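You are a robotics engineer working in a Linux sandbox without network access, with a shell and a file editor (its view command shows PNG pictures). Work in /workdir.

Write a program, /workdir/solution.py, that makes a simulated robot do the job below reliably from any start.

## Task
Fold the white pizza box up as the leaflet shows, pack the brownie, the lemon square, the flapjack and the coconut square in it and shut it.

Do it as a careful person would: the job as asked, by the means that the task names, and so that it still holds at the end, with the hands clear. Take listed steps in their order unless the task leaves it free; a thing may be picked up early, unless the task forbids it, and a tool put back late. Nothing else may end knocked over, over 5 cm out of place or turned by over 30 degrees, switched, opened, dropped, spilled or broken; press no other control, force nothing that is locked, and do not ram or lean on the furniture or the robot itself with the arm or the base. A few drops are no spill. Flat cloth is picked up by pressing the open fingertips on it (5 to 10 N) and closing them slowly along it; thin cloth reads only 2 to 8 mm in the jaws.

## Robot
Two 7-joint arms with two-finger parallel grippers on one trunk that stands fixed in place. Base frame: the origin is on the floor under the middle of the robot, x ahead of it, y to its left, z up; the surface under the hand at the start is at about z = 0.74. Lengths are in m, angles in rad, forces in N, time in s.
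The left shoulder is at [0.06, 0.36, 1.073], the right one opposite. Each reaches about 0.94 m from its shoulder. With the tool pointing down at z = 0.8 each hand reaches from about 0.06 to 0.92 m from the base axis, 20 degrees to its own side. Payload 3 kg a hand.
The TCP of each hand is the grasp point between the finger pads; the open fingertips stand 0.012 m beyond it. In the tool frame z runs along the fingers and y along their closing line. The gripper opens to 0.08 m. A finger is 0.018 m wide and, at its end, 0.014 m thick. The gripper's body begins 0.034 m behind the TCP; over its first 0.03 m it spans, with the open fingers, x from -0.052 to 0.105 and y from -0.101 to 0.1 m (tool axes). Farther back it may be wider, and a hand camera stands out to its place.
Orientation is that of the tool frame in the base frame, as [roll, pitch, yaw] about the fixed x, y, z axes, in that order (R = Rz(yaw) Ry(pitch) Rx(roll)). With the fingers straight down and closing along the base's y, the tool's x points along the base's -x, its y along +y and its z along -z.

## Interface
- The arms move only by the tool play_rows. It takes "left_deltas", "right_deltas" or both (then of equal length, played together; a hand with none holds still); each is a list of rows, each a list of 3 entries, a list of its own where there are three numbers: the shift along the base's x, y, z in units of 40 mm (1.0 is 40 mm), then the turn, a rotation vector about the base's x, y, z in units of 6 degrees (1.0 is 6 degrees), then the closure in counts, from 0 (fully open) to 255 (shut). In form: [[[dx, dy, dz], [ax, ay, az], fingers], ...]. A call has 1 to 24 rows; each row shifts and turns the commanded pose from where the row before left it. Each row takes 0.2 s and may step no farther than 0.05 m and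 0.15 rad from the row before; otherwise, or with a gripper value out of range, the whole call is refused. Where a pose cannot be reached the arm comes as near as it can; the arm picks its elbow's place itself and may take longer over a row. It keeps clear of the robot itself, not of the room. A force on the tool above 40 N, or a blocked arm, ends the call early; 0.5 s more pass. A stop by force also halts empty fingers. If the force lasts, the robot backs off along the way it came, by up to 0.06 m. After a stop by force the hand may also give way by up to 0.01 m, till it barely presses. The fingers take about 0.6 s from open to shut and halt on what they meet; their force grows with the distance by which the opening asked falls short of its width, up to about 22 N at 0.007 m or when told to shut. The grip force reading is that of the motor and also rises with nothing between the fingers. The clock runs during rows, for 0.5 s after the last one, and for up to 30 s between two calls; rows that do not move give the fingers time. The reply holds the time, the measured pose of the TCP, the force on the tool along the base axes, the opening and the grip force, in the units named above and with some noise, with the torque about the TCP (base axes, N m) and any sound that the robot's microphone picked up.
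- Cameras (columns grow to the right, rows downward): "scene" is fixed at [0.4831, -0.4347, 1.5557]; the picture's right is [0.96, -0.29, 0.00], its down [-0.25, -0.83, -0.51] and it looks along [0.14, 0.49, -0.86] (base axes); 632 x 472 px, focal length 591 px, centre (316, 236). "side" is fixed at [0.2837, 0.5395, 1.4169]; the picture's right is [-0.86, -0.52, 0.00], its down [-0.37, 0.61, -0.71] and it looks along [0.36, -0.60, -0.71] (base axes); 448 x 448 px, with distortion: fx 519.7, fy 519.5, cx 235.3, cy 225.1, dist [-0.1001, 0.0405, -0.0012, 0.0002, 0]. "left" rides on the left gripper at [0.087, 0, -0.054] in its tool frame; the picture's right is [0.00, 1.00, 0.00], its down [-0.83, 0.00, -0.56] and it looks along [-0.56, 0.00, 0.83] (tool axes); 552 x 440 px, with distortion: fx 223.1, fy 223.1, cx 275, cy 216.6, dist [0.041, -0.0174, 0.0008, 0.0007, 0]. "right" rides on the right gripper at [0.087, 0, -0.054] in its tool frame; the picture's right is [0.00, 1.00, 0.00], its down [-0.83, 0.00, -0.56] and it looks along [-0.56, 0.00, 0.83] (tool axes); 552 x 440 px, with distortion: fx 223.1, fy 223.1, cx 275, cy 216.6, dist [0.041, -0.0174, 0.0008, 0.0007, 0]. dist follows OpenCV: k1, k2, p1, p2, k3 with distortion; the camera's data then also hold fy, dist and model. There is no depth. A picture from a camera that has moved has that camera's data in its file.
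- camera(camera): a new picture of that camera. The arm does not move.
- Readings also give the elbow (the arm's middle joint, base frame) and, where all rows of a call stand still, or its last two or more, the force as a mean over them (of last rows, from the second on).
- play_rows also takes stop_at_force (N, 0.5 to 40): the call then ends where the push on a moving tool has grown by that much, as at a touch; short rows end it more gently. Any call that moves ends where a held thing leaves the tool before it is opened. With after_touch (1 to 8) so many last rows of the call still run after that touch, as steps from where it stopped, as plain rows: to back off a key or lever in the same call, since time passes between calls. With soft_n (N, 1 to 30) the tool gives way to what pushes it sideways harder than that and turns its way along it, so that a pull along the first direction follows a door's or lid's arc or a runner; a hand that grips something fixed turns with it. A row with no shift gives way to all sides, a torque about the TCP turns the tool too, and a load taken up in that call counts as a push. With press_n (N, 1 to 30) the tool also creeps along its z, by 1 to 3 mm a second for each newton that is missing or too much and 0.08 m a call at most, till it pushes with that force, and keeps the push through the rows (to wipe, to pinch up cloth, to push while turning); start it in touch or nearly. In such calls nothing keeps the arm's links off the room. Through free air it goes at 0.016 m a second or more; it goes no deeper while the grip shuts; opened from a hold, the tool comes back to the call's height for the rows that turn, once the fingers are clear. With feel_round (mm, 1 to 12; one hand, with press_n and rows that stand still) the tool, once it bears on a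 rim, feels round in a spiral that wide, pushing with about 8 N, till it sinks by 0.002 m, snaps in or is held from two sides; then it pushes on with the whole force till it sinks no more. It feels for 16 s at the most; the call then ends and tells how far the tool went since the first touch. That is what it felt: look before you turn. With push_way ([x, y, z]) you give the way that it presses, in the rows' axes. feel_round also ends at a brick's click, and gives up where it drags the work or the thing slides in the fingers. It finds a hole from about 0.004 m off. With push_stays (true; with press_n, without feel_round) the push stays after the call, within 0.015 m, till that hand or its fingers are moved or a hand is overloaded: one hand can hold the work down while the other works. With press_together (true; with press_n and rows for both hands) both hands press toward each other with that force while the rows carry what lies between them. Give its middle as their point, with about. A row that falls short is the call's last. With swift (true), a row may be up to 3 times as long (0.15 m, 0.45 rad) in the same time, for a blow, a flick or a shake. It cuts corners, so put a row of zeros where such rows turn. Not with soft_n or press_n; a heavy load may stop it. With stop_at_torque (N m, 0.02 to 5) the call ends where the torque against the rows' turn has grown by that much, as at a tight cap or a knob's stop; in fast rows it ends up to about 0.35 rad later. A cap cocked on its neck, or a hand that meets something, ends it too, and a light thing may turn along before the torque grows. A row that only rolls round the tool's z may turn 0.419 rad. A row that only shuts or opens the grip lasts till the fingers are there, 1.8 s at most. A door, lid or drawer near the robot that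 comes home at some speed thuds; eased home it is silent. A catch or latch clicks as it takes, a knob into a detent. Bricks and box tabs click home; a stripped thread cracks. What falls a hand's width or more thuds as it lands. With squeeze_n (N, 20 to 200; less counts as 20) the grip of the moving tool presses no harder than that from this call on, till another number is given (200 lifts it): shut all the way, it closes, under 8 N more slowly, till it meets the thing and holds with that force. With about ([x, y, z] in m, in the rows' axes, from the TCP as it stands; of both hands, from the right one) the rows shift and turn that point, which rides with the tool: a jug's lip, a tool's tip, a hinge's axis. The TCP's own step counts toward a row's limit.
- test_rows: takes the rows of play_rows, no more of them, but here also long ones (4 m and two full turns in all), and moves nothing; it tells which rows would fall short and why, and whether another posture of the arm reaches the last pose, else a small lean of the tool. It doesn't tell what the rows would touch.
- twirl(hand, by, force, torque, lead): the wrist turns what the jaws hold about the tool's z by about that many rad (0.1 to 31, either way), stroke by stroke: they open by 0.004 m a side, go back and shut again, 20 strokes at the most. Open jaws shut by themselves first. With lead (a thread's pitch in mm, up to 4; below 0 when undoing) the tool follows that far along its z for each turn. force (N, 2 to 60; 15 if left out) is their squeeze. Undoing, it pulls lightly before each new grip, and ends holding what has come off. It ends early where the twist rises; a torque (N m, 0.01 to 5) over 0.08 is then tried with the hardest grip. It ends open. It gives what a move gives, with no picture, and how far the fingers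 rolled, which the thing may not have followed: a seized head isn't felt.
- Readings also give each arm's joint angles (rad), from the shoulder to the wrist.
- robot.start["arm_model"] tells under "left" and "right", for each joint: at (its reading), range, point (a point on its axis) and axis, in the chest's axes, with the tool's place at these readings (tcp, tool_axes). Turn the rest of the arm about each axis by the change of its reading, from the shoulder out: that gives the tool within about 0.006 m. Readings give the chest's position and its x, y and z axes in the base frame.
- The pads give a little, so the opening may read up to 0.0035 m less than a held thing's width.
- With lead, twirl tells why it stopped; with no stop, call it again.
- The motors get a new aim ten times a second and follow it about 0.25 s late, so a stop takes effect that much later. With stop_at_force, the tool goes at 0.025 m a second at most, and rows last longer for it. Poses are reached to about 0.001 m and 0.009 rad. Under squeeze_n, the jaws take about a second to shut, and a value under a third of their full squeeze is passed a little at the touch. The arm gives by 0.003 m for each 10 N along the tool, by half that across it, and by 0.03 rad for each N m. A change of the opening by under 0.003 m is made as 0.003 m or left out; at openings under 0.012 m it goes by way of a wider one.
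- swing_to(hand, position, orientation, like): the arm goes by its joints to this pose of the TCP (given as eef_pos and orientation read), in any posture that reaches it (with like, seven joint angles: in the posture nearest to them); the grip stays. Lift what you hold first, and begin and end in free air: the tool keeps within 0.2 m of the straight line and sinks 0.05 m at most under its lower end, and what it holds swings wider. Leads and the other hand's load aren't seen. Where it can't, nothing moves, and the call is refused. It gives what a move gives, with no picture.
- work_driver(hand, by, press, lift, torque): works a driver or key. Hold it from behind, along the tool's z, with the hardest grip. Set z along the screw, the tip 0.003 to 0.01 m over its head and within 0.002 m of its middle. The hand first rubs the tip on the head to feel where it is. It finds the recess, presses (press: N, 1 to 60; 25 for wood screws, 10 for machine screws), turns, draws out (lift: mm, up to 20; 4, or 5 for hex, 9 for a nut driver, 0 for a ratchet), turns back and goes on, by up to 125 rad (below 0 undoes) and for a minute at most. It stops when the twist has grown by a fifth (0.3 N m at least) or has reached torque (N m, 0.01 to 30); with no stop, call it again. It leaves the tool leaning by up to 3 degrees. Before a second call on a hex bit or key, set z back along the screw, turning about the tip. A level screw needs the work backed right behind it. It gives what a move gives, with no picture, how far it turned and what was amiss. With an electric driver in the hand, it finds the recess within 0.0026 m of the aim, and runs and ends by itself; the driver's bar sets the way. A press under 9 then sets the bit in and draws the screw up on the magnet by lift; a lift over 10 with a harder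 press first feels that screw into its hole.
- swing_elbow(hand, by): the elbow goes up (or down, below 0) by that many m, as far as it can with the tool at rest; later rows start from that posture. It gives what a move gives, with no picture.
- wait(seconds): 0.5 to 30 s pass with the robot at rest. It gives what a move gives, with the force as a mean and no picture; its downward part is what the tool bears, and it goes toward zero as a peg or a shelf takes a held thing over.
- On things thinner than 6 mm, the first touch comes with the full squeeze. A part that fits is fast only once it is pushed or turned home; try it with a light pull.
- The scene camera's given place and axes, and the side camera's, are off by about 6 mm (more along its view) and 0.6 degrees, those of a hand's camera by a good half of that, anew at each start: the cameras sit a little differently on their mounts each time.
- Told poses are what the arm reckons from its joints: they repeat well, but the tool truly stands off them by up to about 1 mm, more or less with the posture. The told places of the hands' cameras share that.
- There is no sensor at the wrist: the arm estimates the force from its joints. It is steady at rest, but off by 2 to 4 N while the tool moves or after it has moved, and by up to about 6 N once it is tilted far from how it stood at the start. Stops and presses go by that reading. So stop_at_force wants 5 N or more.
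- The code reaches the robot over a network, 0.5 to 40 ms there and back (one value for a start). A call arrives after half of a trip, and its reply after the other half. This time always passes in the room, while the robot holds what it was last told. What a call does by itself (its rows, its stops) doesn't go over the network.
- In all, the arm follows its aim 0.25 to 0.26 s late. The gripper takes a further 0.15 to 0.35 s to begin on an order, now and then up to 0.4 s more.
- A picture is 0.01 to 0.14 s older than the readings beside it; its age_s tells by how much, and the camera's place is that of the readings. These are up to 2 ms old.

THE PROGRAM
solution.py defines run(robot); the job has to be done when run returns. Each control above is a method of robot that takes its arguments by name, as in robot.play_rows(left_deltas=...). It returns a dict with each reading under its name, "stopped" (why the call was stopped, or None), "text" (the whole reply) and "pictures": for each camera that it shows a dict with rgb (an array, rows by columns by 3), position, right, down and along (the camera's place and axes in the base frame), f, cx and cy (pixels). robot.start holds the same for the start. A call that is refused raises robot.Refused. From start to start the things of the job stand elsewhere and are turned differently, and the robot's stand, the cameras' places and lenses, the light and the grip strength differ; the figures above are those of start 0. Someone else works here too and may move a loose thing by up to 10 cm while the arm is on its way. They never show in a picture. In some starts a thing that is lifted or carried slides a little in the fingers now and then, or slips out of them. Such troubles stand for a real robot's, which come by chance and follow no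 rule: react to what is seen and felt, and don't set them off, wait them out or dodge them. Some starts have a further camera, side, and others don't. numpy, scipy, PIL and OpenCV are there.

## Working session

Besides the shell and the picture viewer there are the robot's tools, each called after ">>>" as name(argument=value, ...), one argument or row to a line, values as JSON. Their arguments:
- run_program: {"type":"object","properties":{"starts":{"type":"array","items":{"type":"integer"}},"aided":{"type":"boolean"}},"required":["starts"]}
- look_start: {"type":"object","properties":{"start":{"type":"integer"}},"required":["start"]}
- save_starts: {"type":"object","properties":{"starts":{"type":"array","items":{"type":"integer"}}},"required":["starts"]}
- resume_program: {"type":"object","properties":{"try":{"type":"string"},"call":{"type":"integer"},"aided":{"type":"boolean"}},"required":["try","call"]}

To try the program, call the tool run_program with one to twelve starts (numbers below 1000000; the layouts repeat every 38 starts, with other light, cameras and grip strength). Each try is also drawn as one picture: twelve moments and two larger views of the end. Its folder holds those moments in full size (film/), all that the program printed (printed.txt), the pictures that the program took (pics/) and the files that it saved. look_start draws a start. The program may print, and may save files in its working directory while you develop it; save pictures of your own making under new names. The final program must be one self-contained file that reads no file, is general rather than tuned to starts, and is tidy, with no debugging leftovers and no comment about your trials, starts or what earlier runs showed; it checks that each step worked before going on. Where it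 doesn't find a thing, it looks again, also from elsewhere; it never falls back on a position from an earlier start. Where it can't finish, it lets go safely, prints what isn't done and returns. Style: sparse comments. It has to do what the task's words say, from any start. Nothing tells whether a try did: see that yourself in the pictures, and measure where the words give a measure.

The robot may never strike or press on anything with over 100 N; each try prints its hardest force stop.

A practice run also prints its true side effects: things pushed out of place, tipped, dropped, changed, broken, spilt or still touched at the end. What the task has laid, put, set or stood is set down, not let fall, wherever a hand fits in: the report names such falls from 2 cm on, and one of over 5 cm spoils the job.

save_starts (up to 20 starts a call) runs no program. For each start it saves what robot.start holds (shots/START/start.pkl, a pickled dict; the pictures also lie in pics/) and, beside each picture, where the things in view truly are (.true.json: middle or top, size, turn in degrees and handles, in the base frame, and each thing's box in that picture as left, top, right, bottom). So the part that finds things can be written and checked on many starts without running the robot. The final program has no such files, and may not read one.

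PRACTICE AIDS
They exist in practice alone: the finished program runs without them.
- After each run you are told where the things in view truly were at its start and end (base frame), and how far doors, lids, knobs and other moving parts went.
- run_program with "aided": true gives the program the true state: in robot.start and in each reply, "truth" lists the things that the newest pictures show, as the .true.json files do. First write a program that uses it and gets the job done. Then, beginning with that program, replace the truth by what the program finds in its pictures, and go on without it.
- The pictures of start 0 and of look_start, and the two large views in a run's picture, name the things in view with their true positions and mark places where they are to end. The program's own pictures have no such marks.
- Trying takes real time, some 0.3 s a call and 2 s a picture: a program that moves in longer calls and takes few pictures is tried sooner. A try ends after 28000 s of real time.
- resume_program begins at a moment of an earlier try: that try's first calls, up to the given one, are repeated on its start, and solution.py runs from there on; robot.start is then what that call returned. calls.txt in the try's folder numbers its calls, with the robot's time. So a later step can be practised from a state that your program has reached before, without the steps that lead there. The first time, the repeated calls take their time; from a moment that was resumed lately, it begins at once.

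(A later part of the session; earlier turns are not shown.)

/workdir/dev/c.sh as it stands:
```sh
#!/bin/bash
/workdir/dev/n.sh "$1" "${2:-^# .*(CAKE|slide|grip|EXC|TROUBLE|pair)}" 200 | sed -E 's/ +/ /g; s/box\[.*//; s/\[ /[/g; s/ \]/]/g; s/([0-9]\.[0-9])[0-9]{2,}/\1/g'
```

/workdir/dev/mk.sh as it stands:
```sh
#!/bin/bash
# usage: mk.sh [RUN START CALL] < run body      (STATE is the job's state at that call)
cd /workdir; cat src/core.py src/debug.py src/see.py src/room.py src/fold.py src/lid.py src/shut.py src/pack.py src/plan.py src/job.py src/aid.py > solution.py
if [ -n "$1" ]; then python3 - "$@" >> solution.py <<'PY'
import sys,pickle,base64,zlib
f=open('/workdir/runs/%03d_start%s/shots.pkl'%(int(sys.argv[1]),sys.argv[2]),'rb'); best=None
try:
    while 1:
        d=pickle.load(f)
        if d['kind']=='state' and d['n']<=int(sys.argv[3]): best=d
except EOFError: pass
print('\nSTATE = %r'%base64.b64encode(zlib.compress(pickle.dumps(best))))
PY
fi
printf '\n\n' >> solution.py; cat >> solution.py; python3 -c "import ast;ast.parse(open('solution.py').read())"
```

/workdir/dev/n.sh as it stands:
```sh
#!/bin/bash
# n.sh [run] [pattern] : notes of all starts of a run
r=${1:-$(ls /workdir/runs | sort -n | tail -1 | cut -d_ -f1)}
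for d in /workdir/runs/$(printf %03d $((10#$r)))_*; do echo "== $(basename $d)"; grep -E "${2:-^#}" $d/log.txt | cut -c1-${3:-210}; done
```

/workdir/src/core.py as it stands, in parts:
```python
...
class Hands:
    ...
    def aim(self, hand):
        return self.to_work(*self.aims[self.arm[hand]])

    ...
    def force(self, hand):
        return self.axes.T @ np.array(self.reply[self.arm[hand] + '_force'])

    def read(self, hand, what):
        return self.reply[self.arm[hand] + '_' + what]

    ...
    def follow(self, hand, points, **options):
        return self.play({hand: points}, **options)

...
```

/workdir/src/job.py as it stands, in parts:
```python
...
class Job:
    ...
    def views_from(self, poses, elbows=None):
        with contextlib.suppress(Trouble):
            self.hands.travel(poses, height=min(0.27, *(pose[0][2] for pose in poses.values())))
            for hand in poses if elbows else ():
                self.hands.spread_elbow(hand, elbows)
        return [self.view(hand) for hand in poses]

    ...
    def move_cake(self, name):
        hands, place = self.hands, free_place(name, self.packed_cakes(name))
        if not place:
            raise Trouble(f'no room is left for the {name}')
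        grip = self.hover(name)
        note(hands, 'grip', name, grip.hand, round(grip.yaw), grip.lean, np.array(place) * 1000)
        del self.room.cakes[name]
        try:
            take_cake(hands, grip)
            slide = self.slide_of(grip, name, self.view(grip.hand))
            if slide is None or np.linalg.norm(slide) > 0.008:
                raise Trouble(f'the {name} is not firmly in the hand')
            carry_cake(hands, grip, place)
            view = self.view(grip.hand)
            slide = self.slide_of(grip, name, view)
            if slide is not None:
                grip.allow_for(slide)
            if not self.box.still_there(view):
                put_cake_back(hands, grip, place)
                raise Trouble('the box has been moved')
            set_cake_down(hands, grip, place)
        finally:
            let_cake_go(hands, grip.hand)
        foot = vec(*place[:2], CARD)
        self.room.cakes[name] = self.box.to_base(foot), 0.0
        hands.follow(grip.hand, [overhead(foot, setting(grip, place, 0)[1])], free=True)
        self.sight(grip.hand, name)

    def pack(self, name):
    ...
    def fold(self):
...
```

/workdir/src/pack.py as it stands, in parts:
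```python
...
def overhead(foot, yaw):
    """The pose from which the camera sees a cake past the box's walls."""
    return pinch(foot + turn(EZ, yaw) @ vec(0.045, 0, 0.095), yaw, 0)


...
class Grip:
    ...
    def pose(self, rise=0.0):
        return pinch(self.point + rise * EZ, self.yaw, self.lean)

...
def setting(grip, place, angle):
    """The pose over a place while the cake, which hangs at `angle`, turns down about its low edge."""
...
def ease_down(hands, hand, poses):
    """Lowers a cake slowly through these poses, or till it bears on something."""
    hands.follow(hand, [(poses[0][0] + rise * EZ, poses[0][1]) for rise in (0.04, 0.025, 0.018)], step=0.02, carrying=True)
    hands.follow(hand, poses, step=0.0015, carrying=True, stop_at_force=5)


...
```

```bash
cd /workdir; dev/c.sh "" '^# .*(CAKE|slide|grip|EXC|TROUBLE|there)'; grep -E 'ease_down' runs/078_start40/log.txt | cut -c1-150
```

```text
== 078_start40
# 29 CAKE brown at [228. 69.7 19.] tilt 0 err [1.3 -3.5 -2.] -1 misfit 0.8
# 37 CAKE brown at [228. 69.7 19.] tilt 0 err [0.9 -2.8 -0.5] 0 misfit 0.7
# 44 grip brownie front hand -197 -26 [10. -50. 1000.] 
# 48 slide [-3. 0.] 
# 48 CAKE brown at [227.6 67.8 29.] tilt 0 hand [225.5 67.6 25.9]
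# 50 slide [-4. 0.] 
# 50 CAKE brown at [10.7 -46.5 89.] tilt 26 hand [10.2 -49.7 87.6]
# there 74 74
# 57 CAKE brown at [10.3 -48.4 14.] tilt 0 err [2.6 -0.5 0.] 1 misfit 0.4
# 65 CAKE lemon at [205.9 -9.4 19.] tilt 0 err [2. -2.1 -2.] 0 misfit 0.7
# 73 CAKE lemon at [205.9 -9.4 19.] tilt 0 err [1.1 -1.9 0.5] 0 misfit 0.7
# 80 grip lemon square front hand -194 -38 [-46. -18. 0.] 
# 84 slide [2. -1.] 
# 84 CAKE lemon at [206.7 -10.6 30.] tilt 0 hand [200.2 -9.6 28.1]
# 87 slide [-1. 1.] 
# 87 CAKE lemon at [-48.7 -17.1 89.] tilt 41 hand [-44.8 -17.8 94.1]
# there 80 93
# 95 CAKE lemon at [-42.8 -18.3 14.] tilt 0 err [0.3 -1.5 0.] -1 misfit 0.6
# 105 CAKE flapj at [184.7 -88.8 19.] tilt 0 err [-0.7 1.5 -2.] 0 misfit 0.2
# 113 CAKE flapj at [184.7 -88.8 19.] tilt 0 err [-0.9 0.6 -2.2] 1 misfit 0.2
# 120 grip flapjack back hand 162 -38 [-14. 42. 1000.] 
# 124 slide [1. -2.] 
# 124 CAKE flapj at [184.9 -87.8 29.] tilt 3 hand [178.4 -86.3 25.2]
# 126 slide [1. 1.] 
# 126 CAKE flapj at [-14.2 37.1 90.] tilt 46 hand [-14. 42.8 93.9]
# there 55 68
# 133 CAKE flapj at [-13.6 50.3 14.] tilt 0 err [-0.6 -1.2 0.] 1 misfit 0.2
# 140 CAKE cocon at [162.6 -168. 19.] tilt 0 err [4. 0.3 -2.] -1 misfit 0.3
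# 148 CAKE cocon at [162.6 -168. 19.] tilt 0 err [0.9 -0.2 -1.7] 0 misfit 0.6
# 154 grip coconut square back hand -15 18 [48. 20. 0.] 
# 158 slide [0. -1.] 
# 158 CAKE cocon at [163.6 -168.2 29.] tilt 0 hand [161.7 -167.9 23.9]
# 160 slide [0. -1.] 
# 160 CAKE cocon at [50.6 19.9 87.] tilt 18 hand [47.5 19.6 83.1]
# there 48 57
# 166 TROUBLE right hand out of reach, approached as far as the arm can: row 2 (row 2: the arm is stretched; short by 0.0 m and 0.0 rad) 
52 50s ease_down/set_cake_down F[ 10.2 -48.3  39.1] e[ 0.2 -0.  -0.7] F[-0.2 -0.3  0.5] o45.0 (b z261.0 F[ 0  0 -2])    box[0 1 1] -168 t0 
53 55s ease_down/set_cake_down F[ 10.3 -53.5  11.7] e[0.3 0.2 0.6] F[1.3 0.3 3.2] o45.2 (b z261.0 F[ 0  0 -2])    box[0 1 1] -168 t0 
89 80s ease_down/set_cake_down F[-45.2 -18.2  45.8] e[ 0.1 -0.2 -0.3] F[ 1.9 -0.1  1.6] o46.2 (b z261.3 F[0 1 0])    box[0 1 1] -168 t0 
90 85s ease_down/set_cake_down F[-37.1 -18.3  15.7] e[ 0.1 -0.3  1.3] F[0.9 0.1 3.3] o46.2 (b z261.3 F[0 0 0])    box[0 1 1] -168 t0 
91 86s ease_down/set_cake_down F[-36.2 -18.2  11.4] e[-0.2 -0.2  1.4] F[-0.  -0.1  4.4] o46.5 (b z261.3 F[0 0 0])    box[1 0 1] -168 t0 
128 111s ease_down/set_cake_down B[-13.3  43.1  45.4] e[ 0.7  0.4 -0.7] F[ 0.3  1.  -0.8] o46.2 (f z260.9 F[1 0 0])    box[1 0 1] -168 t0 
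129 114s ease_down/set_cake_down B[-13.5  42.1  31.5] e[ 0.5 -0.6  0. ] F[-0.3  1.6 -1.5] o46.2 (f z260.8 F[ 1 -1  0]) TOUCH   box[1 0 1] -168 t0 
162 133s ease_down/set_cake_down B[48.  19.4 35.8] e[ 0.7 -0.6 -0.2] F[ 0.3  1.4 -1. ] o44.5 (f z260.8 F[0 1 1])    box[1 0 1] -168 t0 
163 137s ease_down/set_cake_down B[45.  19.7 10.1] e[ 1.  -0.3  0.1] F[-0.9  0.8  1.8] o44.7 (f z260.9 F[0 1 1])    box[1 0 1] -168 t0 
```

```bash
cd /workdir; python3 - <<'EOF'
p='src/pack.py'; s=open(p).read()
s=s.replace('''    hands.follow(hand, poses, step=0.0015, carrying=True, stop_at_force=5)
''','''    unloaded = hands.force(hand)[2]
    for _ in range(3):
        poses = [pose for pose in poses if pose[0][2] < hands.aim(hand)[0][2]]
        if not (poses and hands.follow(hand, poses, step=0.0015, carrying=True, stop_at_force=5)):
            break
        if hands.force(hand)[2] > unloaded + 3:
            break
''')
open(p,'w').write(s)
p='src/job.py'; s=open(p).read()
s=s.replace('''        hands.follow(grip.hand, [overhead(foot, setting(grip, place, 0)[1])], free=True)
''','''        with contextlib.suppress(Trouble):
            hands.follow(grip.hand, [overhead(foot, setting(grip, place, 0)[1])], free=True)
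''')
open(p,'w').write(s)
EOF
cat > /tmp/full.py <<'EOF'
@guarded
def run(j):
    j.fold()
EOF
dev/mk.sh < /tmp/full.py; nproc
```

```text
2
```

>>> run_program(
  starts=[40,48,41,39,63,66,49,52,55,47,42,50],
  aided=true,
)

```text
start 40: the program ran to its end; ended at 570 s after 464 calls; force stops 0; side effects: none; picture: runs/079_start40/film.png
truly, at the start (base frame, m): white pizza box middle [0.686, 0.015, 0.741], turned -168.0 degrees; brownie middle [0.896, 0.128, 0.759], turned -95.0 degrees; white pizza box inside top [0.687, 0.013, 0.743], turned -168.0 degrees; lemon square middle [0.89, 0.046, 0.759], turned -92.0 degrees; flapjack middle [0.885, -0.036, 0.759], turned -97.0 degrees; coconut square middle [0.879, -0.118, 0.759], turned -93.0 degrees; blue lolly stick middle [0.663, 0.327, 0.797], turned -90.0 degrees; white pizza box right lid wing middle [0.637, -0.219, 0.741], turned to 0.0 degrees (shut 90.0, open 0.0); purple lolly stick middle [0.738, 0.327, 0.797], turned -90.0 degrees; white pizza box right back ear middle [0.605, -0.114, 0.741], turned to 0.0 degrees (shut 90.0, open 0.0); orange lolly stick middle [0.663, 0.403, 0.797], turned -90.0 degrees; white pizza box inner wall middle [0.653, 0.177, 0.741], turned to 0.0 degrees (shut 90.0, open 0.0); green lolly stick middle [0.813, 0.327, 0.797], turned -90.0 degrees; white pizza box wall top middle [0.659, 0.15, 0.741], turned to -0.0 degrees (shut 90.0, open 0.0); white pizza box lid middle [0.73, -0.197, 0.741], turned to 0.0 degrees (shut 90.0, open 0.0); white pizza box front wall middle [0.664, 0.123, 0.741], turned to -0.0 degrees (shut 90.0, open 0.0)
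truly, at the end (base frame, m): white pizza box middle [0.614, 0.005, 0.741], turned 180.0 degrees; brownie middle [0.622, -0.043, 0.754], turned -180.0 degrees; white pizza box inside top [0.614, 0.004, 0.743], turned 180.0 degrees; lemon square middle [0.57, -0.013, 0.754], turned 90.0 degrees; flapjack middle [0.601, 0.046, 0.754], turned 180.0 degrees; coconut square middle [0.661, 0.024, 0.754], turned -90.0 degrees; white pizza box wall top middle [0.614, 0.089, 0.79], turned to 87.7 degrees (shut 90.0, open 0.0); white pizza box right front ear middle [0.561, 0.089, 0.766], turned to 89.6 degrees (shut 90.0, open 0.0); white pizza box lid flap middle [0.614, 0.081, 0.772], turned to 88.5 degrees (shut 90.0, open 0.0); white pizza box front wall middle [0.614, 0.092, 0.766], turned to 89.4 degrees (shut 90.0, open 0.0); white pizza box inner wall middle [0.614, 0.085, 0.766], turned to 91.4 degrees (shut 90.0, open 0.0); white pizza box lid middle [0.614, -0.001, 0.791], turned to 91.1 degrees (shut 90.0, open 0.0); white pizza box right back ear middle [0.559, -0.078, 0.766], turned to 89.4 degrees (shut 90.0, open 0.0); white pizza box right lid wing middle [0.537, 0.003, 0.772], turned to 89.3 degrees (shut 90.0, open 0.0); white pizza box back wall middle [0.613, -0.082, 0.766], turned to 88.0 degrees (shut 90.0, open 0.0); white pizza box right side middle [0.532, 0.006, 0.766], turned to 89.0 degrees (shut 90.0, open 0.0)
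truly, parts that move: white pizza box right lid wing turns from 90 (shut) to 0 (open) degrees: 0 at the start, -0.1 to 172 on the way, 89.3 at the end; white pizza box right back ear turns from 90 (shut) to 0 (open) degrees: 0 at the start, 0 to 166.6 on the way, 89.4 at the end; white pizza box inner wall turns from 90 (shut) to 0 (open) degrees: 0 at the start, 0 to 106.6 on the way, 91.4 at the end; white pizza box wall top turns from 90 (shut) to 0 (open) degrees: -0 at the start, -0 to 97.6 on the way, 87.7 at the end; white pizza box lid turns from 90 (shut) to 0 (open) degrees: 0 at the start, -31.2 to 91.1 on the way, 91.1 at the end; white pizza box front wall turns from 90 (shut) to 0 (open) degrees: -0 at the start, -0.1 to 90.5 on the way, 89.4 at the end; white pizza box left lid wing turns from 90 (shut) to 0 (open) degrees: 0 at the start, -0.4 to 172 on the way, 94.9 at the end; white pizza box back wall turns from 90 (shut) to 0 (open) degrees: -0 at the start, -13.9 to 90.6 on the way, 88 at the end

start 48: the program ran to its end; ended at 545 s after 383 calls; force stops 0; side effects: none; picture: runs/079_start48/film.png
truly, at the start (base frame, m): white pizza box middle [0.618, 0.069, 0.741], turned -173.0 degrees; brownie middle [0.85, 0.17, 0.759], turned -92.0 degrees; white pizza box inside top [0.618, 0.067, 0.743], turned -173.0 degrees; lemon square middle [0.85, 0.088, 0.759], turned -88.0 degrees; flapjack middle [0.85, 0.006, 0.759], turned -93.0 degrees; coconut square middle [0.849, -0.076, 0.759], turned -90.0 degrees; blue lolly stick middle [0.613, 0.377, 0.797], turned -90.0 degrees; orange lolly stick middle [0.613, 0.453, 0.797], turned -90.0 degrees; purple lolly stick middle [0.688, 0.377, 0.797], turned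 -90.0 degrees; white pizza box lid middle [0.645, -0.146, 0.741], turned to 0.0 degrees (shut 90.0, open 0.0); white pizza box lid flap middle [0.658, -0.246, 0.741], turned to 0.0 degrees (shut 90.0, open 0.0); white pizza box right lid wing middle [0.551, -0.161, 0.741], turned to 0.0 degrees (shut 90.0, open 0.0); white pizza box inner wall middle [0.598, 0.233, 0.741], turned to 0.0 degrees (shut 90.0, open 0.0); white pizza box right front ear middle [0.499, 0.167, 0.741], turned to -0.0 degrees (shut 90.0, open 0.0); white pizza box left lid wing middle [0.741, -0.137, 0.741], turned to 0.0 degrees (shut 90.0, open 0.0); white pizza box wall top middle [0.601, 0.206, 0.741], turned to -0.0 degrees (shut 90.0, open 0.0)
truly, at the end (base frame, m): white pizza box middle [0.593, 0.031, 0.741], turned 180.0 degrees; brownie middle [0.602, -0.018, 0.754], turned 179.0 degrees; white pizza box inside top [0.593, 0.029, 0.743], turned 180.0 degrees; lemon square middle [0.548, 0.015, 0.754], turned -90.0 degrees; flapjack middle [0.58, 0.075, 0.754], turned 179.0 degrees; coconut square middle [0.641, 0.05, 0.754], turned -91.0 degrees; white pizza box wall top middle [0.593, 0.114, 0.79], turned to 87.8 degrees (shut 90.0, open 0.0); white pizza box right front ear middle [0.541, 0.114, 0.766], turned to 89.6 degrees (shut 90.0, open 0.0); white pizza box lid flap middle [0.593, 0.107, 0.771], turned to 89.2 degrees (shut 90.0, open 0.0); white pizza box front wall middle [0.593, 0.117, 0.766], turned to 89.4 degrees (shut 90.0, open 0.0); white pizza box inner wall middle [0.593, 0.11, 0.766], turned to 91.3 degrees (shut 90.0, open 0.0); white pizza box lid middle [0.593, 0.025, 0.79], turned to 90.7 degrees (shut 90.0, open 0.0); white pizza box right back ear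 middle [0.537, -0.052, 0.766], turned to 91.3 degrees (shut 90.0, open 0.0); white pizza box right lid wing middle [0.516, 0.029, 0.771], turned to 90.1 degrees (shut 90.0, open 0.0); white pizza box back wall middle [0.592, -0.056, 0.766], turned to 89.0 degrees (shut 90.0, open 0.0); white pizza box right side middle [0.511, 0.031, 0.766], turned to 89.1 degrees (shut 90.0, open 0.0)
truly, parts that move: white pizza box lid turns from 90 (shut) to 0 (open) degrees: 0 at the start, -20.3 to 90.7 on the way, 90.7 at the end; white pizza box lid flap turns from 90 (shut) to 0 (open) degrees: 0 at the start, -0.1 to 108.9 on the way, 89.2 at the end; white pizza box right lid wing turns from 90 (shut) to 0 (open) degrees: 0 at the start, -0.1 to 171.4 on the way, 90.1 at the end; white pizza box inner wall turns from 90 (shut) to 0 (open) degrees: 0 at the start, 0 to 107.2 on the way, 91.3 at the end; white pizza box right front ear turns from 90 (shut) to 0 (open) degrees: -0 at the start, -0 to 162.8 on the way, 89.6 at the end; white pizza box left lid wing turns from 90 (shut) to 0 (open) degrees: 0 at the start, -0.1 to 169.3 on the way, 93.3 at the end; white pizza box wall top turns from 90 (shut) to 0 (open) degrees: -0 at the start, -0 to 88.3 on the way, 87.8 at the end; white pizza box front wall turns from 90 (shut) to 0 (open) degrees: -0 at the start, -0.1 to 90.2 on the way, 89.4 at the end

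start 41: the program ran to its end; ended at 550 s after 348 calls; force stops 0; side effects: none; picture: runs/079_start41/film.png
truly, at the start (base frame, m): white pizza box middle [0.629, -0.181, 0.742], turned 172.0 degrees; brownie middle [0.816, -0.061, 0.759], turned -87.0 degrees; white pizza box inside top [0.629, -0.183, 0.743], turned 172.0 degrees; lemon square middle [0.823, -0.142, 0.759], turned -83.0 degrees; flapjack middle [0.83, -0.224, 0.759], turned -88.0 degrees; coconut square middle [0.836, -0.306, 0.759], turned -85.0 degrees; white pizza box right lid wing middle [0.505, -0.386, 0.741], turned to 0.0 degrees (shut 90.0, open 0.0); blue lolly stick middle [0.613, 0.227, 0.797], turned -90.0 degrees; white pizza box right back ear middle [0.51, -0.276, 0.742], turned to -0.0 degrees (shut 90.0, open 0.0); white pizza box right front ear middle [0.539, -0.056, 0.742], turned to 0.0 degrees (shut 90.0, open 0.0); white pizza box lid middle [0.6, -0.396, 0.741], turned to 0.1 degrees (shut 90.0, open 0.0); white pizza box back wall middle [0.614, -0.291, 0.742], turned to -0.1 degrees (shut 90.0, open 0.0); white pizza box lid flap middle [0.587, -0.496, 0.741], turned to -0.0 degrees (shut 90.0, open 0.0); white pizza box inner wall middle [0.651, -0.018, 0.742], turned to 0.0 degrees (shut 90.0, open 0.0); purple lolly stick middle [0.688, 0.227, 0.797], turned -90.0 degrees; white pizza box wall top middle [0.647, -0.044, 0.742], turned to 0.0 degrees (shut 90.0, open 0.0)
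truly, at the end (base frame, m): white pizza box middle [0.56, -0.089, 0.741], turned 180.0 degrees; brownie middle [0.569, -0.14, 0.754], turned 0.0 degrees; white pizza box inside top [0.56, -0.091, 0.743], turned 180.0 degrees; lemon square middle [0.513, -0.108, 0.754], turned -90.0 degrees; flapjack middle [0.547, -0.049, 0.754], turned -1.0 degrees; coconut square middle [0.606, -0.07, 0.754], turned -90.0 degrees; white pizza box wall top middle [0.56, -0.006, 0.79], turned to 78.9 degrees (shut 90.0, open 0.0); white pizza box right front ear middle [0.508, -0.006, 0.766], turned to 89.6 degrees (shut 90.0, open 0.0); white pizza box lid flap middle [0.56, -0.014, 0.771], turned to 88.9 degrees (shut 90.0, open 0.0); white pizza box inner wall middle [0.56, -0.01, 0.767], turned to 100.1 degrees (shut 90.0, open 0.0); white pizza box front wall middle [0.56, -0.003, 0.766], turned to 89.5 degrees (shut 90.0, open 0.0); white pizza box lid middle [0.56, -0.095, 0.79], turned to 91.0 degrees (shut 90.0, open 0.0); white pizza box right back ear middle [0.505, -0.171, 0.766], turned to 93.2 degrees (shut 90.0, open 0.0); white pizza box right lid wing middle [0.483, -0.092, 0.771], turned to 89.2 degrees (shut 90.0, open 0.0); white pizza box back wall middle [0.56, -0.177, 0.766], turned to 88.7 degrees (shut 90.0, open 0.0); white pizza box right side middle [0.478, -0.089, 0.766], turned to 89.1 degrees (shut 90.0, open 0.0)
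truly, parts that move: white pizza box right lid wing turns from 90 (shut) to 0 (open) degrees: 0 at the start, -0.1 to 172 on the way, 89.2 at the end; white pizza box right back ear turns from 90 (shut) to 0 (open) degrees: -0 at the start, -0 to 167.2 on the way, 93.2 at the end; white pizza box right front ear turns from 90 (shut) to 0 (open) degrees: 0 at the start, 0 to 161.9 on the way, 89.6 at the end; white pizza box lid turns from 90 (shut) to 0 (open) degrees: 0.1 at the start, -22 to 91 on the way, 91 at the end; white pizza box back wall turns from 90 (shut) to 0 (open) degrees: -0.1 at the start, -14 to 90.7 on the way, 88.7 at the end; white pizza box lid flap turns from 90 (shut) to 0 (open) degrees: -0 at the start, -0.1 to 110.2 on the way, 88.9 at the end; white pizza box inner wall turns from 90 (shut) to 0 (open) degrees: 0 at the start, 0 to 136.3 on the way, 100.1 at the end; white pizza box wall top turns from 90 (shut) to 0 (open) degrees: 0 at the start, 0 to 81.2 on the way, 78.9 at the end

start 39: the program ran to its end; ended at 635 s after 434 calls; force stops 0; side effects: none; picture: runs/079_start39/film.png
truly, at the start (base frame, m): white pizza box middle [0.644, 0.006, 0.741], turned -174.0 degrees; brownie middle [0.836, 0.047, 0.759], turned -92.0 degrees; white pizza box inside top [0.644, 0.004, 0.743], turned -174.0 degrees; lemon square middle [0.836, -0.035, 0.759], turned -88.0 degrees; flapjack middle [0.836, -0.117, 0.759], turned -93.0 degrees; coconut square middle [0.836, -0.199, 0.759], turned -90.0 degrees; blue lolly stick middle [0.613, 0.227, 0.797], turned -90.0 degrees; purple lolly stick middle [0.688, 0.227, 0.797], turned -90.0 degrees; orange lolly stick middle [0.613, 0.303, 0.797], turned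 -90.0 degrees; yellow lolly stick middle [0.688, 0.303, 0.797], turned -90.0 degrees; green lolly stick middle [0.763, 0.227, 0.797], turned -90.0 degrees; stick holder middle [0.688, 0.265, 0.769], turned -90.0 degrees; red lolly stick middle [0.763, 0.303, 0.797], turned -90.0 degrees; white pizza box inner wall middle [0.628, 0.17, 0.741], turned to 0.0 degrees (shut 90.0, open 0.0); white pizza box wall top middle [0.63, 0.144, 0.741], turned to -0.0 degrees (shut 90.0, open 0.0); white pizza box front wall middle [0.633, 0.116, 0.741], turned to -0.0 degrees (shut 90.0, open 0.0)
truly, at the end (base frame, m): white pizza box middle [0.566, -0.09, 0.741], turned 180.0 degrees; brownie middle [0.575, -0.141, 0.754], turned 179.0 degrees; white pizza box inside top [0.566, -0.091, 0.743], turned 180.0 degrees; lemon square middle [0.522, -0.106, 0.754], turned -91.0 degrees; flapjack middle [0.554, -0.049, 0.754], turned -1.0 degrees; coconut square middle [0.612, -0.071, 0.754], turned -91.0 degrees; white pizza box wall top middle [0.566, -0.006, 0.79], turned to 79.9 degrees (shut 90.0, open 0.0); white pizza box right front ear middle [0.514, -0.006, 0.766], turned to 89.6 degrees (shut 90.0, open 0.0); white pizza box lid flap middle [0.566, -0.014, 0.773], turned to 88.4 degrees (shut 90.0, open 0.0); white pizza box inner wall middle [0.566, -0.01, 0.767], turned to 99.1 degrees (shut 90.0, open 0.0); white pizza box front wall middle [0.566, -0.003, 0.766], turned to 89.5 degrees (shut 90.0, open 0.0); white pizza box lid middle [0.566, -0.096, 0.791], turned to 91.2 degrees (shut 90.0, open 0.0); white pizza box right back ear middle [0.51, -0.172, 0.766], turned to 91.8 degrees (shut 90.0, open 0.0); white pizza box right lid wing middle [0.488, -0.092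, 0.772], turned to 89.1 degrees (shut 90.0, open 0.0); white pizza box back wall middle [0.565, -0.177, 0.766], turned to 87.8 degrees (shut 90.0, open 0.0); white pizza box right side middle [0.484, -0.089, 0.766], turned to 89.0 degrees (shut 90.0, open 0.0)
truly, parts that move: white pizza box inner wall turns from 90 (shut) to 0 (open) degrees: 0 at the start, 0 to 132.3 on the way, 99.1 at the end; white pizza box wall top turns from 90 (shut) to 0 (open) degrees: -0 at the start, -0 to 82 on the way, 79.9 at the end; white pizza box front wall turns from 90 (shut) to 0 (open) degrees: -0 at the start, -0.1 to 90.7 on the way, 89.5 at the end; white pizza box right lid wing turns from 90 (shut) to 0 (open) degrees: 0 at the start, -0.1 to 164.6 on the way, 89.1 at the end; white pizza box lid flap turns from 90 (shut) to 0 (open) degrees: 0 at the start, -0.1 to 109.6 on the way, 88.4 at the end; white pizza box lid turns from 90 (shut) to 0 (open) degrees: 0 at the start, -9.1 to 91.2 on the way, 91.2 at the end; white pizza box back wall turns from 90 (shut) to 0 (open) degrees: -0 at the start, -12.8 to 90.7 on the way, 87.8 at the end; white pizza box left lid wing turns from 90 (shut) to 0 (open) degrees: 0 at the start, 0 to 171.1 on the way, 94.1 at the end

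start 63: the program ran to its end; ended at 656 s after 427 calls; force stops 1, the hardest at 40 N; side effects: none; picture: runs/079_start63/film.png
truly, at the start (base frame, m): white pizza box middle [0.617, -0.068, 0.742], turned -167.0 degrees; brownie middle [0.788, 0.06, 0.759], turned -83.0 degrees; white pizza box inside top [0.617, -0.069, 0.743], turned -167.0 degrees; lemon square middle [0.8, -0.021, 0.759], turned -79.0 degrees; flapjack middle [0.812, -0.102, 0.759], turned -85.0 degrees; coconut square middle [0.825, -0.183, 0.759], turned -81.0 degrees; blue lolly stick middle [0.613, 0.227, 0.797], turned -90.0 degrees; orange lolly stick middle [0.613, 0.303, 0.797], turned -90.0 degrees; purple lolly stick middle [0.688, 0.227, 0.797], turned -90.0 degrees; white pizza box inner wall middle [0.581, 0.093, 0.742], turned to 0.0 degrees (shut 90.0, open 0.0); white pizza box wall top middle [0.586, 0.067, 0.742], turned to 0.0 degrees (shut 90.0, open 0.0); yellow lolly stick middle [0.688, 0.303, 0.797], turned -90.0 degrees; white pizza box right front ear middle [0.489, 0.019, 0.742], turned to 0.0 degrees (shut 90.0, open 0.0); stick holder middle [0.688, 0.265, 0.769], turned -90.0 degrees; white pizza box front wall middle [0.592, 0.04, 0.742], turned to 0.0 degrees (shut 90.0, open 0.0); green lolly stick middle [0.763, 0.227, 0.797], turned -90.0 degrees
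truly, at the end (base frame, m): white pizza box middle [0.571, -0.214, 0.742], turned -172.0 degrees; brownie middle [0.79, 0.058, 0.759], turned -86.0 degrees; white pizza box inside top [0.571, -0.216, 0.743], turned -172.0 degrees; lemon square middle [0.8, -0.021, 0.759], turned -79.0 degrees; flapjack middle [0.812, -0.102, 0.759], turned -85.0 degrees; coconut square middle [0.825, -0.183, 0.759], turned -81.0 degrees; orange lolly stick middle [0.613, 0.303, 0.797], turned -90.0 degrees; blue lolly stick middle [0.613, 0.227, 0.797], turned -90.0 degrees; yellow lolly stick middle [0.688, 0.303, 0.797], turned -90.0 degrees; purple lolly stick middle [0.688, 0.227, 0.797], turned -90.0 degrees; red lolly stick middle [0.763, 0.303, 0.797], turned -90.0 degrees; green lolly stick middle [0.763, 0.227, 0.797], turned -90.0 degrees; stick holder middle [0.688, 0.265, 0.769], turned -90.0 degrees; white pizza box left back ear middle [0.638, -0.288, 0.766], turned to 89.7 degrees (shut 90.0, open 0.0); white pizza box right back ear middle [0.529, -0.305, 0.766], turned to 88.7 degrees (shut 90.0, open 0.0); white pizza box wall top middle [0.559, -0.131, 0.79], turned to 88.3 degrees (shut 90.0, open 0.0)
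truly, parts that move: white pizza box inner wall turns from 90 (shut) to 0 (open) degrees: 0 at the start, 0 to 107 on the way, 90.8 at the end; white pizza box wall top turns from 90 (shut) to 0 (open) degrees: 0 at the start, 0 to 97.8 on the way, 88.3 at the end; white pizza box right front ear turns from 90 (shut) to 0 (open) degrees: 0 at the start, 0 to 162.9 on the way, 89.6 at the end; white pizza box front wall turns from 90 (shut) to 0 (open) degrees: 0 at the start, 0 to 90.2 on the way, 89.4 at the end; white pizza box right lid wing turns from 90 (shut) to 0 (open) degrees: 0 at the start, -0.1 to 170.9 on the way, 94.5 at the end; white pizza box lid turns from 90 (shut) to 0 (open) degrees: 0.1 at the start, -16.7 to 1.2 on the way, -0.6 at the end; white pizza box right back ear turns from 90 (shut) to 0 (open) degrees: -0 at the start, -0 to 165.4 on the way, 88.7 at the end; white pizza box back wall turns from 90 (shut) to 0 (open) degrees: -0.1 at the start, -16.1 to 0.6 on the way, 0.4 at the end
<run_path>.Trouble: the brownie is not in the box

start 66: the program ran to its end; ended at 556 s after 371 calls; force stops 0; side effects: none; picture: runs/079_start66/film.png
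truly, at the start (base frame, m): white pizza box middle [0.6, -0.016, 0.742], turned -6.0 degrees; brownie middle [0.791, 0.114, 0.759], turned -93.0 degrees; white pizza box inside top [0.601, -0.014, 0.743], turned -6.0 degrees; lemon square middle [0.789, 0.032, 0.759], turned -89.0 degrees; flapjack middle [0.787, -0.05, 0.759], turned -94.0 degrees; coconut square middle [0.785, -0.132, 0.759], turned -91.0 degrees; white pizza box inner wall middle [0.582, -0.18, 0.742], turned to 0.1 degrees (shut 90.0, open 0.0); white pizza box left front ear middle [0.483, -0.116, 0.742], turned to 0.2 degrees (shut 90.0, open 0.0); purple lolly stick middle [0.638, 0.327, 0.797], turned -90.0 degrees; white pizza box wall top middle [0.585, -0.153, 0.742], turned to 0.1 degrees (shut 90.0, open 0.0); green lolly stick middle [0.713, 0.327, 0.797], turned -90.0 degrees; blue lolly stick middle [0.563, 0.327, 0.797], turned -90.0 degrees; white pizza box front wall middle [0.588, -0.126, 0.742], turned to 0.3 degrees (shut 90.0, open 0.0); yellow lolly stick middle [0.638, 0.403, 0.797], turned -90.0 degrees; white pizza box lid middle [0.624, 0.199, 0.744], turned to 1.1 degrees (shut 90.0, open 0.0); red lolly stick middle [0.713, 0.403, 0.797], turned -90.0 degrees
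truly, at the end (base frame, m): white pizza box middle [0.535, -0.211, 0.741], turned 0.0 degrees; brownie middle [0.546, -0.158, 0.754], turned 180.0 degrees; lemon square middle [0.491, -0.19, 0.754], turned -90.0 degrees; flapjack middle [0.523, -0.256, 0.754], turned -1.0 degrees; coconut square middle [0.579, -0.23, 0.754], turned -90.0 degrees; white pizza box wall top middle [0.535, -0.295, 0.79], turned to 78.3 degrees (shut 90.0, open 0.0); white pizza box lid flap middle [0.535, -0.287, 0.776], turned to 88.6 degrees (shut 90.0, open 0.0); white pizza box left front ear middle [0.482, -0.295, 0.766], turned to 89.6 degrees (shut 90.0, open 0.0); white pizza box inner wall middle [0.535, -0.291, 0.767], turned to 100.7 degrees (shut 90.0, open 0.0); white pizza box lid middle [0.536, -0.204, 0.792], turned to 90.6 degrees (shut 90.0, open 0.0); white pizza box front wall middle [0.535, -0.298, 0.766], turned to 89.5 degrees (shut 90.0, open 0.0); white pizza box left lid wing middle [0.458, -0.208, 0.774], turned to 89.9 degrees (shut 90.0, open 0.0); white pizza box left back ear middle [0.481, -0.128, 0.766], turned to 90.3 degrees (shut 90.0, open 0.0); white pizza box left side middle [0.454, -0.211, 0.766], turned to 88.9 degrees (shut 90.0, open 0.0); white pizza box back wall middle [0.536, -0.124, 0.766], turned to 87.3 degrees (shut 90.0, open 0.0); white pizza box right front ear middle [0.588, -0.295, 0.766], turned to 89.6 degrees (shut 90.0, open 0.0)
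truly, parts that move: white pizza box inner wall turns from 90 (shut) to 0 (open) degrees: 0.1 at the start, 0.1 to 136.9 on the way, 100.7 at the end; white pizza box left front ear turns from 90 (shut) to 0 (open) degrees: 0.2 at the start, 0 to 161.4 on the way, 89.6 at the end; white pizza box wall top turns from 90 (shut) to 0 (open) degrees: 0.1 at the start, 0.1 to 80.4 on the way, 78.3 at the end; white pizza box front wall turns from 90 (shut) to 0 (open) degrees: 0.3 at the start, -0.2 to 90.7 on the way, 89.5 at the end; white pizza box lid turns from 90 (shut) to 0 (open) degrees: 1.1 at the start, -45.7 to 90.6 on the way, 90.6 at the end; white pizza box lid flap turns from 90 (shut) to 0 (open) degrees: 0 at the start, -0.1 to 106.6 on the way, 88.6 at the end; white pizza box left lid wing turns from 90 (shut) to 0 (open) degrees: -0 at the start, -0 to 172 on the way, 89.9 at the end; white pizza box right lid wing turns from 90 (shut) to 0 (open) degrees: -0 at the start, -0.5 to 165.6 on the way, 91.3 at the end

start 49: the program ran to its end; ended at 574 s after 373 calls; force stops 0; side effects: none; picture: runs/079_start49/film.png
truly, at the start (base frame, m): white pizza box middle [0.609, -0.023, 0.742], turned 2.0 degrees; brownie middle [0.794, 0.12, 0.759], turned -92.0 degrees; white pizza box inside top [0.609, -0.021, 0.743], turned 2.0 degrees; lemon square middle [0.793, 0.038, 0.759], turned -89.0 degrees; flapjack middle [0.791, -0.044, 0.759], turned -94.0 degrees; coconut square middle [0.79, -0.126, 0.759], turned -90.0 degrees; blue lolly stick middle [0.522, 0.326, 0.797], turned -84.0 degrees; purple lolly stick middle [0.596, 0.334, 0.797], turned -84.0 degrees; white pizza box left lid wing middle [0.504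, 0.192, 0.744], turned to -0.0 degrees (shut 90.0, open 0.0); white pizza box lid middle [0.6, 0.193, 0.744], turned to 1.0 degrees (shut 90.0, open 0.0); white pizza box lid flap middle [0.596, 0.294, 0.747], turned to 0.0 degrees (shut 90.0, open 0.0); green lolly stick middle [0.671, 0.342, 0.797], turned -84.0 degrees; white pizza box left back ear middle [0.499, 0.083, 0.742], turned to 0.0 degrees (shut 90.0, open 0.0); orange lolly stick middle [0.513, 0.402, 0.797], turned -84.0 degrees; white pizza box back wall middle [0.605, 0.088, 0.742], turned to 0.6 degrees (shut 90.0, open 0.0); white pizza box inner wall middle [0.616, -0.188, 0.742], turned to 0.1 degrees (shut 90.0, open 0.0)
truly, at the end (base frame, m): white pizza box middle [0.537, -0.207, 0.741], turned 0.0 degrees; white pizza box inside top [0.537, -0.206, 0.743], turned 0.0 degrees; lemon square middle [0.493, -0.189, 0.754], turned -91.0 degrees; flapjack middle [0.522, -0.253, 0.754], turned 0.0 degrees; coconut square middle [0.58, -0.228, 0.754], turned -90.0 degrees; white pizza box wall top middle [0.537, -0.291, 0.79], turned to 81.5 degrees (shut 90.0, open 0.0); white pizza box left front ear middle [0.484, -0.291, 0.766], turned to 89.6 degrees (shut 90.0, open 0.0); white pizza box lid flap middle [0.537, -0.283, 0.771], turned to 88.1 degrees (shut 90.0, open 0.0); white pizza box inner wall middle [0.537, -0.287, 0.767], turned to 97.6 degrees (shut 90.0, open 0.0); white pizza box front wall middle [0.537, -0.294, 0.766], turned to 89.5 degrees (shut 90.0, open 0.0); white pizza box lid middle [0.537, -0.201, 0.79], turned to 91.6 degrees (shut 90.0, open 0.0); white pizza box left back ear middle [0.482, -0.125, 0.766], turned to 90.8 degrees (shut 90.0, open 0.0); white pizza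 box left lid wing middle [0.459, -0.204, 0.771], turned to 89.4 degrees (shut 90.0, open 0.0); white pizza box back wall middle [0.537, -0.12, 0.766], turned to 88.0 degrees (shut 90.0, open 0.0); white pizza box left side middle [0.455, -0.207, 0.766], turned to 89.1 degrees (shut 90.0, open 0.0); white pizza box right front ear middle [0.589, -0.291, 0.766], turned to 89.6 degrees (shut 90.0, open 0.0)
truly, parts that move: white pizza box left lid wing turns from 90 (shut) to 0 (open) degrees: -0 at the start, -0.1 to 172 on the way, 89.4 at the end; white pizza box lid turns from 90 (shut) to 0 (open) degrees: 1 at the start, -10.9 to 91.6 on the way, 91.6 at the end; white pizza box lid flap turns from 90 (shut) to 0 (open) degrees: 0 at the start, -0.1 to 110.1 on the way, 88.1 at the end; white pizza box left back ear turns from 90 (shut) to 0 (open) degrees: 0 at the start, 0 to 165.5 on the way, 90.8 at the end; white pizza box back wall turns from 90 (shut) to 0 (open) degrees: 0.6 at the start, -12.6 to 90.8 on the way, 88 at the end; white pizza box inner wall turns from 90 (shut) to 0 (open) degrees: 0.1 at the start, 0.1 to 136 on the way, 97.6 at the end; white pizza box front wall turns from 90 (shut) to 0 (open) degrees: 0.3 at the start, -0.2 to 90.7 on the way, 89.5 at the end; white pizza box wall top turns from 90 (shut) to 0 (open) degrees: 0.1 at the start, 0.1 to 83.7 on the way, 81.5 at the end

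start 52: the program ran to its end; ended at 572 s after 373 calls; force stops 3, the hardest at 43 N; side effects: none; picture: runs/079_start52/film.png
truly, at the start (base frame, m): white pizza box middle [0.62, -0.019, 0.742], turned 168.0 degrees; brownie middle [0.787, 0.015, 0.761], turned 87.0 degrees; white pizza box inside top [0.62, -0.02, 0.743], turned 168.0 degrees; lemon square middle [0.789, 0.097, 0.761], turned 91.0 degrees; flapjack middle [0.791, 0.179, 0.761], turned 85.0 degrees; coconut square middle [0.793, 0.261, 0.761], turned 89.0 degrees; blue lolly stick middle [0.563, 0.377, 0.797], turned -90.0 degrees; orange lolly stick middle [0.563, 0.453, 0.797], turned -90.0 degrees; purple lolly stick middle [0.638, 0.377, 0.797], turned -90.0 degrees; yellow lolly stick middle [0.638, 0.453, 0.797], turned -90.0 degrees; white pizza box lid middle [0.574, -0.23, 0.742], turned to 0.0 degrees (shut 90.0, open 0.0); white pizza box back wall middle [0.597, -0.127, 0.742], turned to -0.0 degrees (shut 90.0, open 0.0); white pizza box left lid wing middle [0.667, -0.254, 0.742], turned to -0.0 degrees (shut 90.0, open 0.0); green lolly stick middle [0.713, 0.377, 0.797], turned -90.0 degrees; white pizza box left back ear middle [0.7, -0.149, 0.742], turned to 0.0 degrees (shut 90.0, open 0.0); stick holder middle [0.638, 0.415, 0.769], turned -90.0 degrees
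truly, at the end (base frame, m): white pizza box middle [0.537, -0.024, 0.741], turned 180.0 degrees; brownie middle [0.548, -0.066, 0.754], turned 0.0 degrees; white pizza box inside top [0.537, -0.026, 0.743], turned 180.0 degrees; lemon square middle [0.489, -0.041, 0.754], turned 89.0 degrees; flapjack middle [0.525, 0.025, 0.754], turned 0.0 degrees; coconut square middle [0.578, -0.003, 0.754], turned 90.0 degrees; white pizza box lid flap middle [0.536, -0.207, 0.937], turned to 58.9 degrees (shut 90.0, open 0.0); white pizza box right lid wing middle [0.459, -0.167, 0.858], turned to 89.0 degrees (shut 90.0, open 0.0); white pizza box lid middle [0.536, -0.182, 0.847], turned to 21.5 degrees (shut 90.0, open 0.0); white pizza box left lid wing middle [0.613, -0.167, 0.858], turned to 91.6 degrees (shut 90.0, open 0.0); white pizza box wall top middle [0.537, 0.059, 0.79], turned to 79.5 degrees (shut 90.0, open 0.0); white pizza box right front ear middle [0.484, 0.059, 0.766], turned to 89.9 degrees (shut 90.0, open 0.0); white pizza box inner wall middle [0.537, 0.055, 0.767], turned to 99.5 degrees (shut 90.0, open 0.0); white pizza box front wall middle [0.537, 0.063, 0.766], turned to 89.5 degrees (shut 90.0, open 0.0); white pizza box right back ear middle [0.481, -0.107, 0.766], turned to 91.5 degrees (shut 90.0, open 0.0); white pizza box back wall middle [0.536, -0.129, 0.758], turned to 42.5 degrees (shut 90.0, open 0.0)
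truly, parts that move: white pizza box lid turns from 90 (shut) to 0 (open) degrees: 0 at the start, -19.7 to 51.2 on the way, 21.5 at the end; white pizza box back wall turns from 90 (shut) to 0 (open) degrees: -0 at the start, -15.9 to 90.6 on the way, 42.5 at the end; white pizza box left lid wing turns from 90 (shut) to 0 (open) degrees: -0 at the start, -0.2 to 166.1 on the way, 91.6 at the end; white pizza box left back ear turns from 90 (shut) to 0 (open) degrees: 0 at the start, 0 to 163.8 on the way, 90.4 at the end; white pizza box lid flap turns from 90 (shut) to 0 (open) degrees: -0 at the start, -0.1 to 109.8 on the way, 58.9 at the end; white pizza box front wall turns from 90 (shut) to 0 (open) degrees: -0 at the start, -0.2 to 90.6 on the way, 89.5 at the end; white pizza box wall top turns from 90 (shut) to 0 (open) degrees: -0 at the start, -0 to 80.5 on the way, 79.5 at the end; white pizza box inner wall turns from 90 (shut) to 0 (open) degrees: -0 at the start, -0 to 136.6 on the way, 99.5 at the end

start 55: the program ran to its end; ended at 582 s after 395 calls; force stops 1, the hardest at 43 N; side effects: none; picture: runs/079_start55/film.png
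truly, at the start (base frame, m): white pizza box middle [0.642, 0.058, 0.741], turned -173.0 degrees; brownie middle [0.835, -0.003, 0.759], turned -91.0 degrees; white pizza box inside top [0.643, 0.056, 0.743], turned -173.0 degrees; lemon square middle [0.835, -0.085, 0.759], turned -88.0 degrees; flapjack middle [0.836, -0.167, 0.759], turned -93.0 degrees; coconut square middle [0.836, -0.249, 0.759], turned -89.0 degrees; blue lolly stick middle [0.613, 0.277, 0.797], turned -90.0 degrees; white pizza box right front ear middle [0.523, 0.156, 0.741], turned to -0.0 degrees (shut 90.0, open 0.0); white pizza box right lid wing middle [0.575, -0.172, 0.741], turned to 0.0 degrees (shut 90.0, open 0.0); white pizza box right side middle [0.538, 0.045, 0.741], turned to 0.0 degrees (shut 90.0, open 0.0); purple lolly stick middle [0.688, 0.277, 0.797], turned -90.0 degrees; white pizza box front wall middle [0.628, 0.168, 0.741], turned to -0.0 degrees (shut 90.0, open 0.0); white pizza box wall top middle [0.625, 0.195, 0.741], turned to -0.0 degrees (shut 90.0, open 0.0); orange lolly stick middle [0.613, 0.353, 0.797], turned -90.0 degrees; white pizza box inner wall middle [0.621, 0.222, 0.741], turned to 0.0 degrees (shut 90.0, open 0.0); white pizza box lid flap middle [0.683, -0.257, 0.741], turned to 0.0 degrees (shut 90.0, open 0.0)
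truly, at the end (base frame, m): white pizza box middle [0.574, -0.042, 0.741], turned -176.0 degrees; brownie middle [0.588, -0.093, 0.754], turned 3.0 degrees; white pizza box inside top [0.574, -0.043, 0.743], turned -176.0 degrees; lemon square middle [0.531, -0.062, 0.754], turned -87.0 degrees; flapjack middle [0.559, -0.001, 0.754], turned 3.0 degrees; white pizza box wall top middle [0.569, 0.042, 0.79], turned to 80.3 degrees (shut 90.0, open 0.0); white pizza box right front ear middle [0.516, 0.038, 0.766], turned to 89.6 degrees (shut 90.0, open 0.0); white pizza box lid flap middle [0.569, 0.034, 0.773], turned to 89.0 degrees (shut 90.0, open 0.0); white pizza box inner wall middle [0.569, 0.038, 0.767], turned to 98.7 degrees (shut 90.0, open 0.0); white pizza box lid middle [0.575, -0.048, 0.791], turned to 90.7 degrees (shut 90.0, open 0.0); white pizza box front wall middle [0.569, 0.045, 0.766], turned to 89.5 degrees (shut 90.0, open 0.0); white pizza box right back ear middle [0.525, -0.128, 0.766], turned to 91.6 degrees (shut 90.0, open 0.0); white pizza box right lid wing middle [0.497, -0.05, 0.772], turned to 89.3 degrees (shut 90.0, open 0.0); white pizza box back wall middle [0.58, -0.129, 0.766], turned to 88.3 degrees (shut 90.0, open 0.0); white pizza box right side middle [0.492, -0.047, 0.766], turned to 89.0 degrees (shut 90.0, open 0.0); white pizza box left front ear middle [0.622, 0.045, 0.766], turned to 89.6 degrees (shut 90.0, open 0.0)
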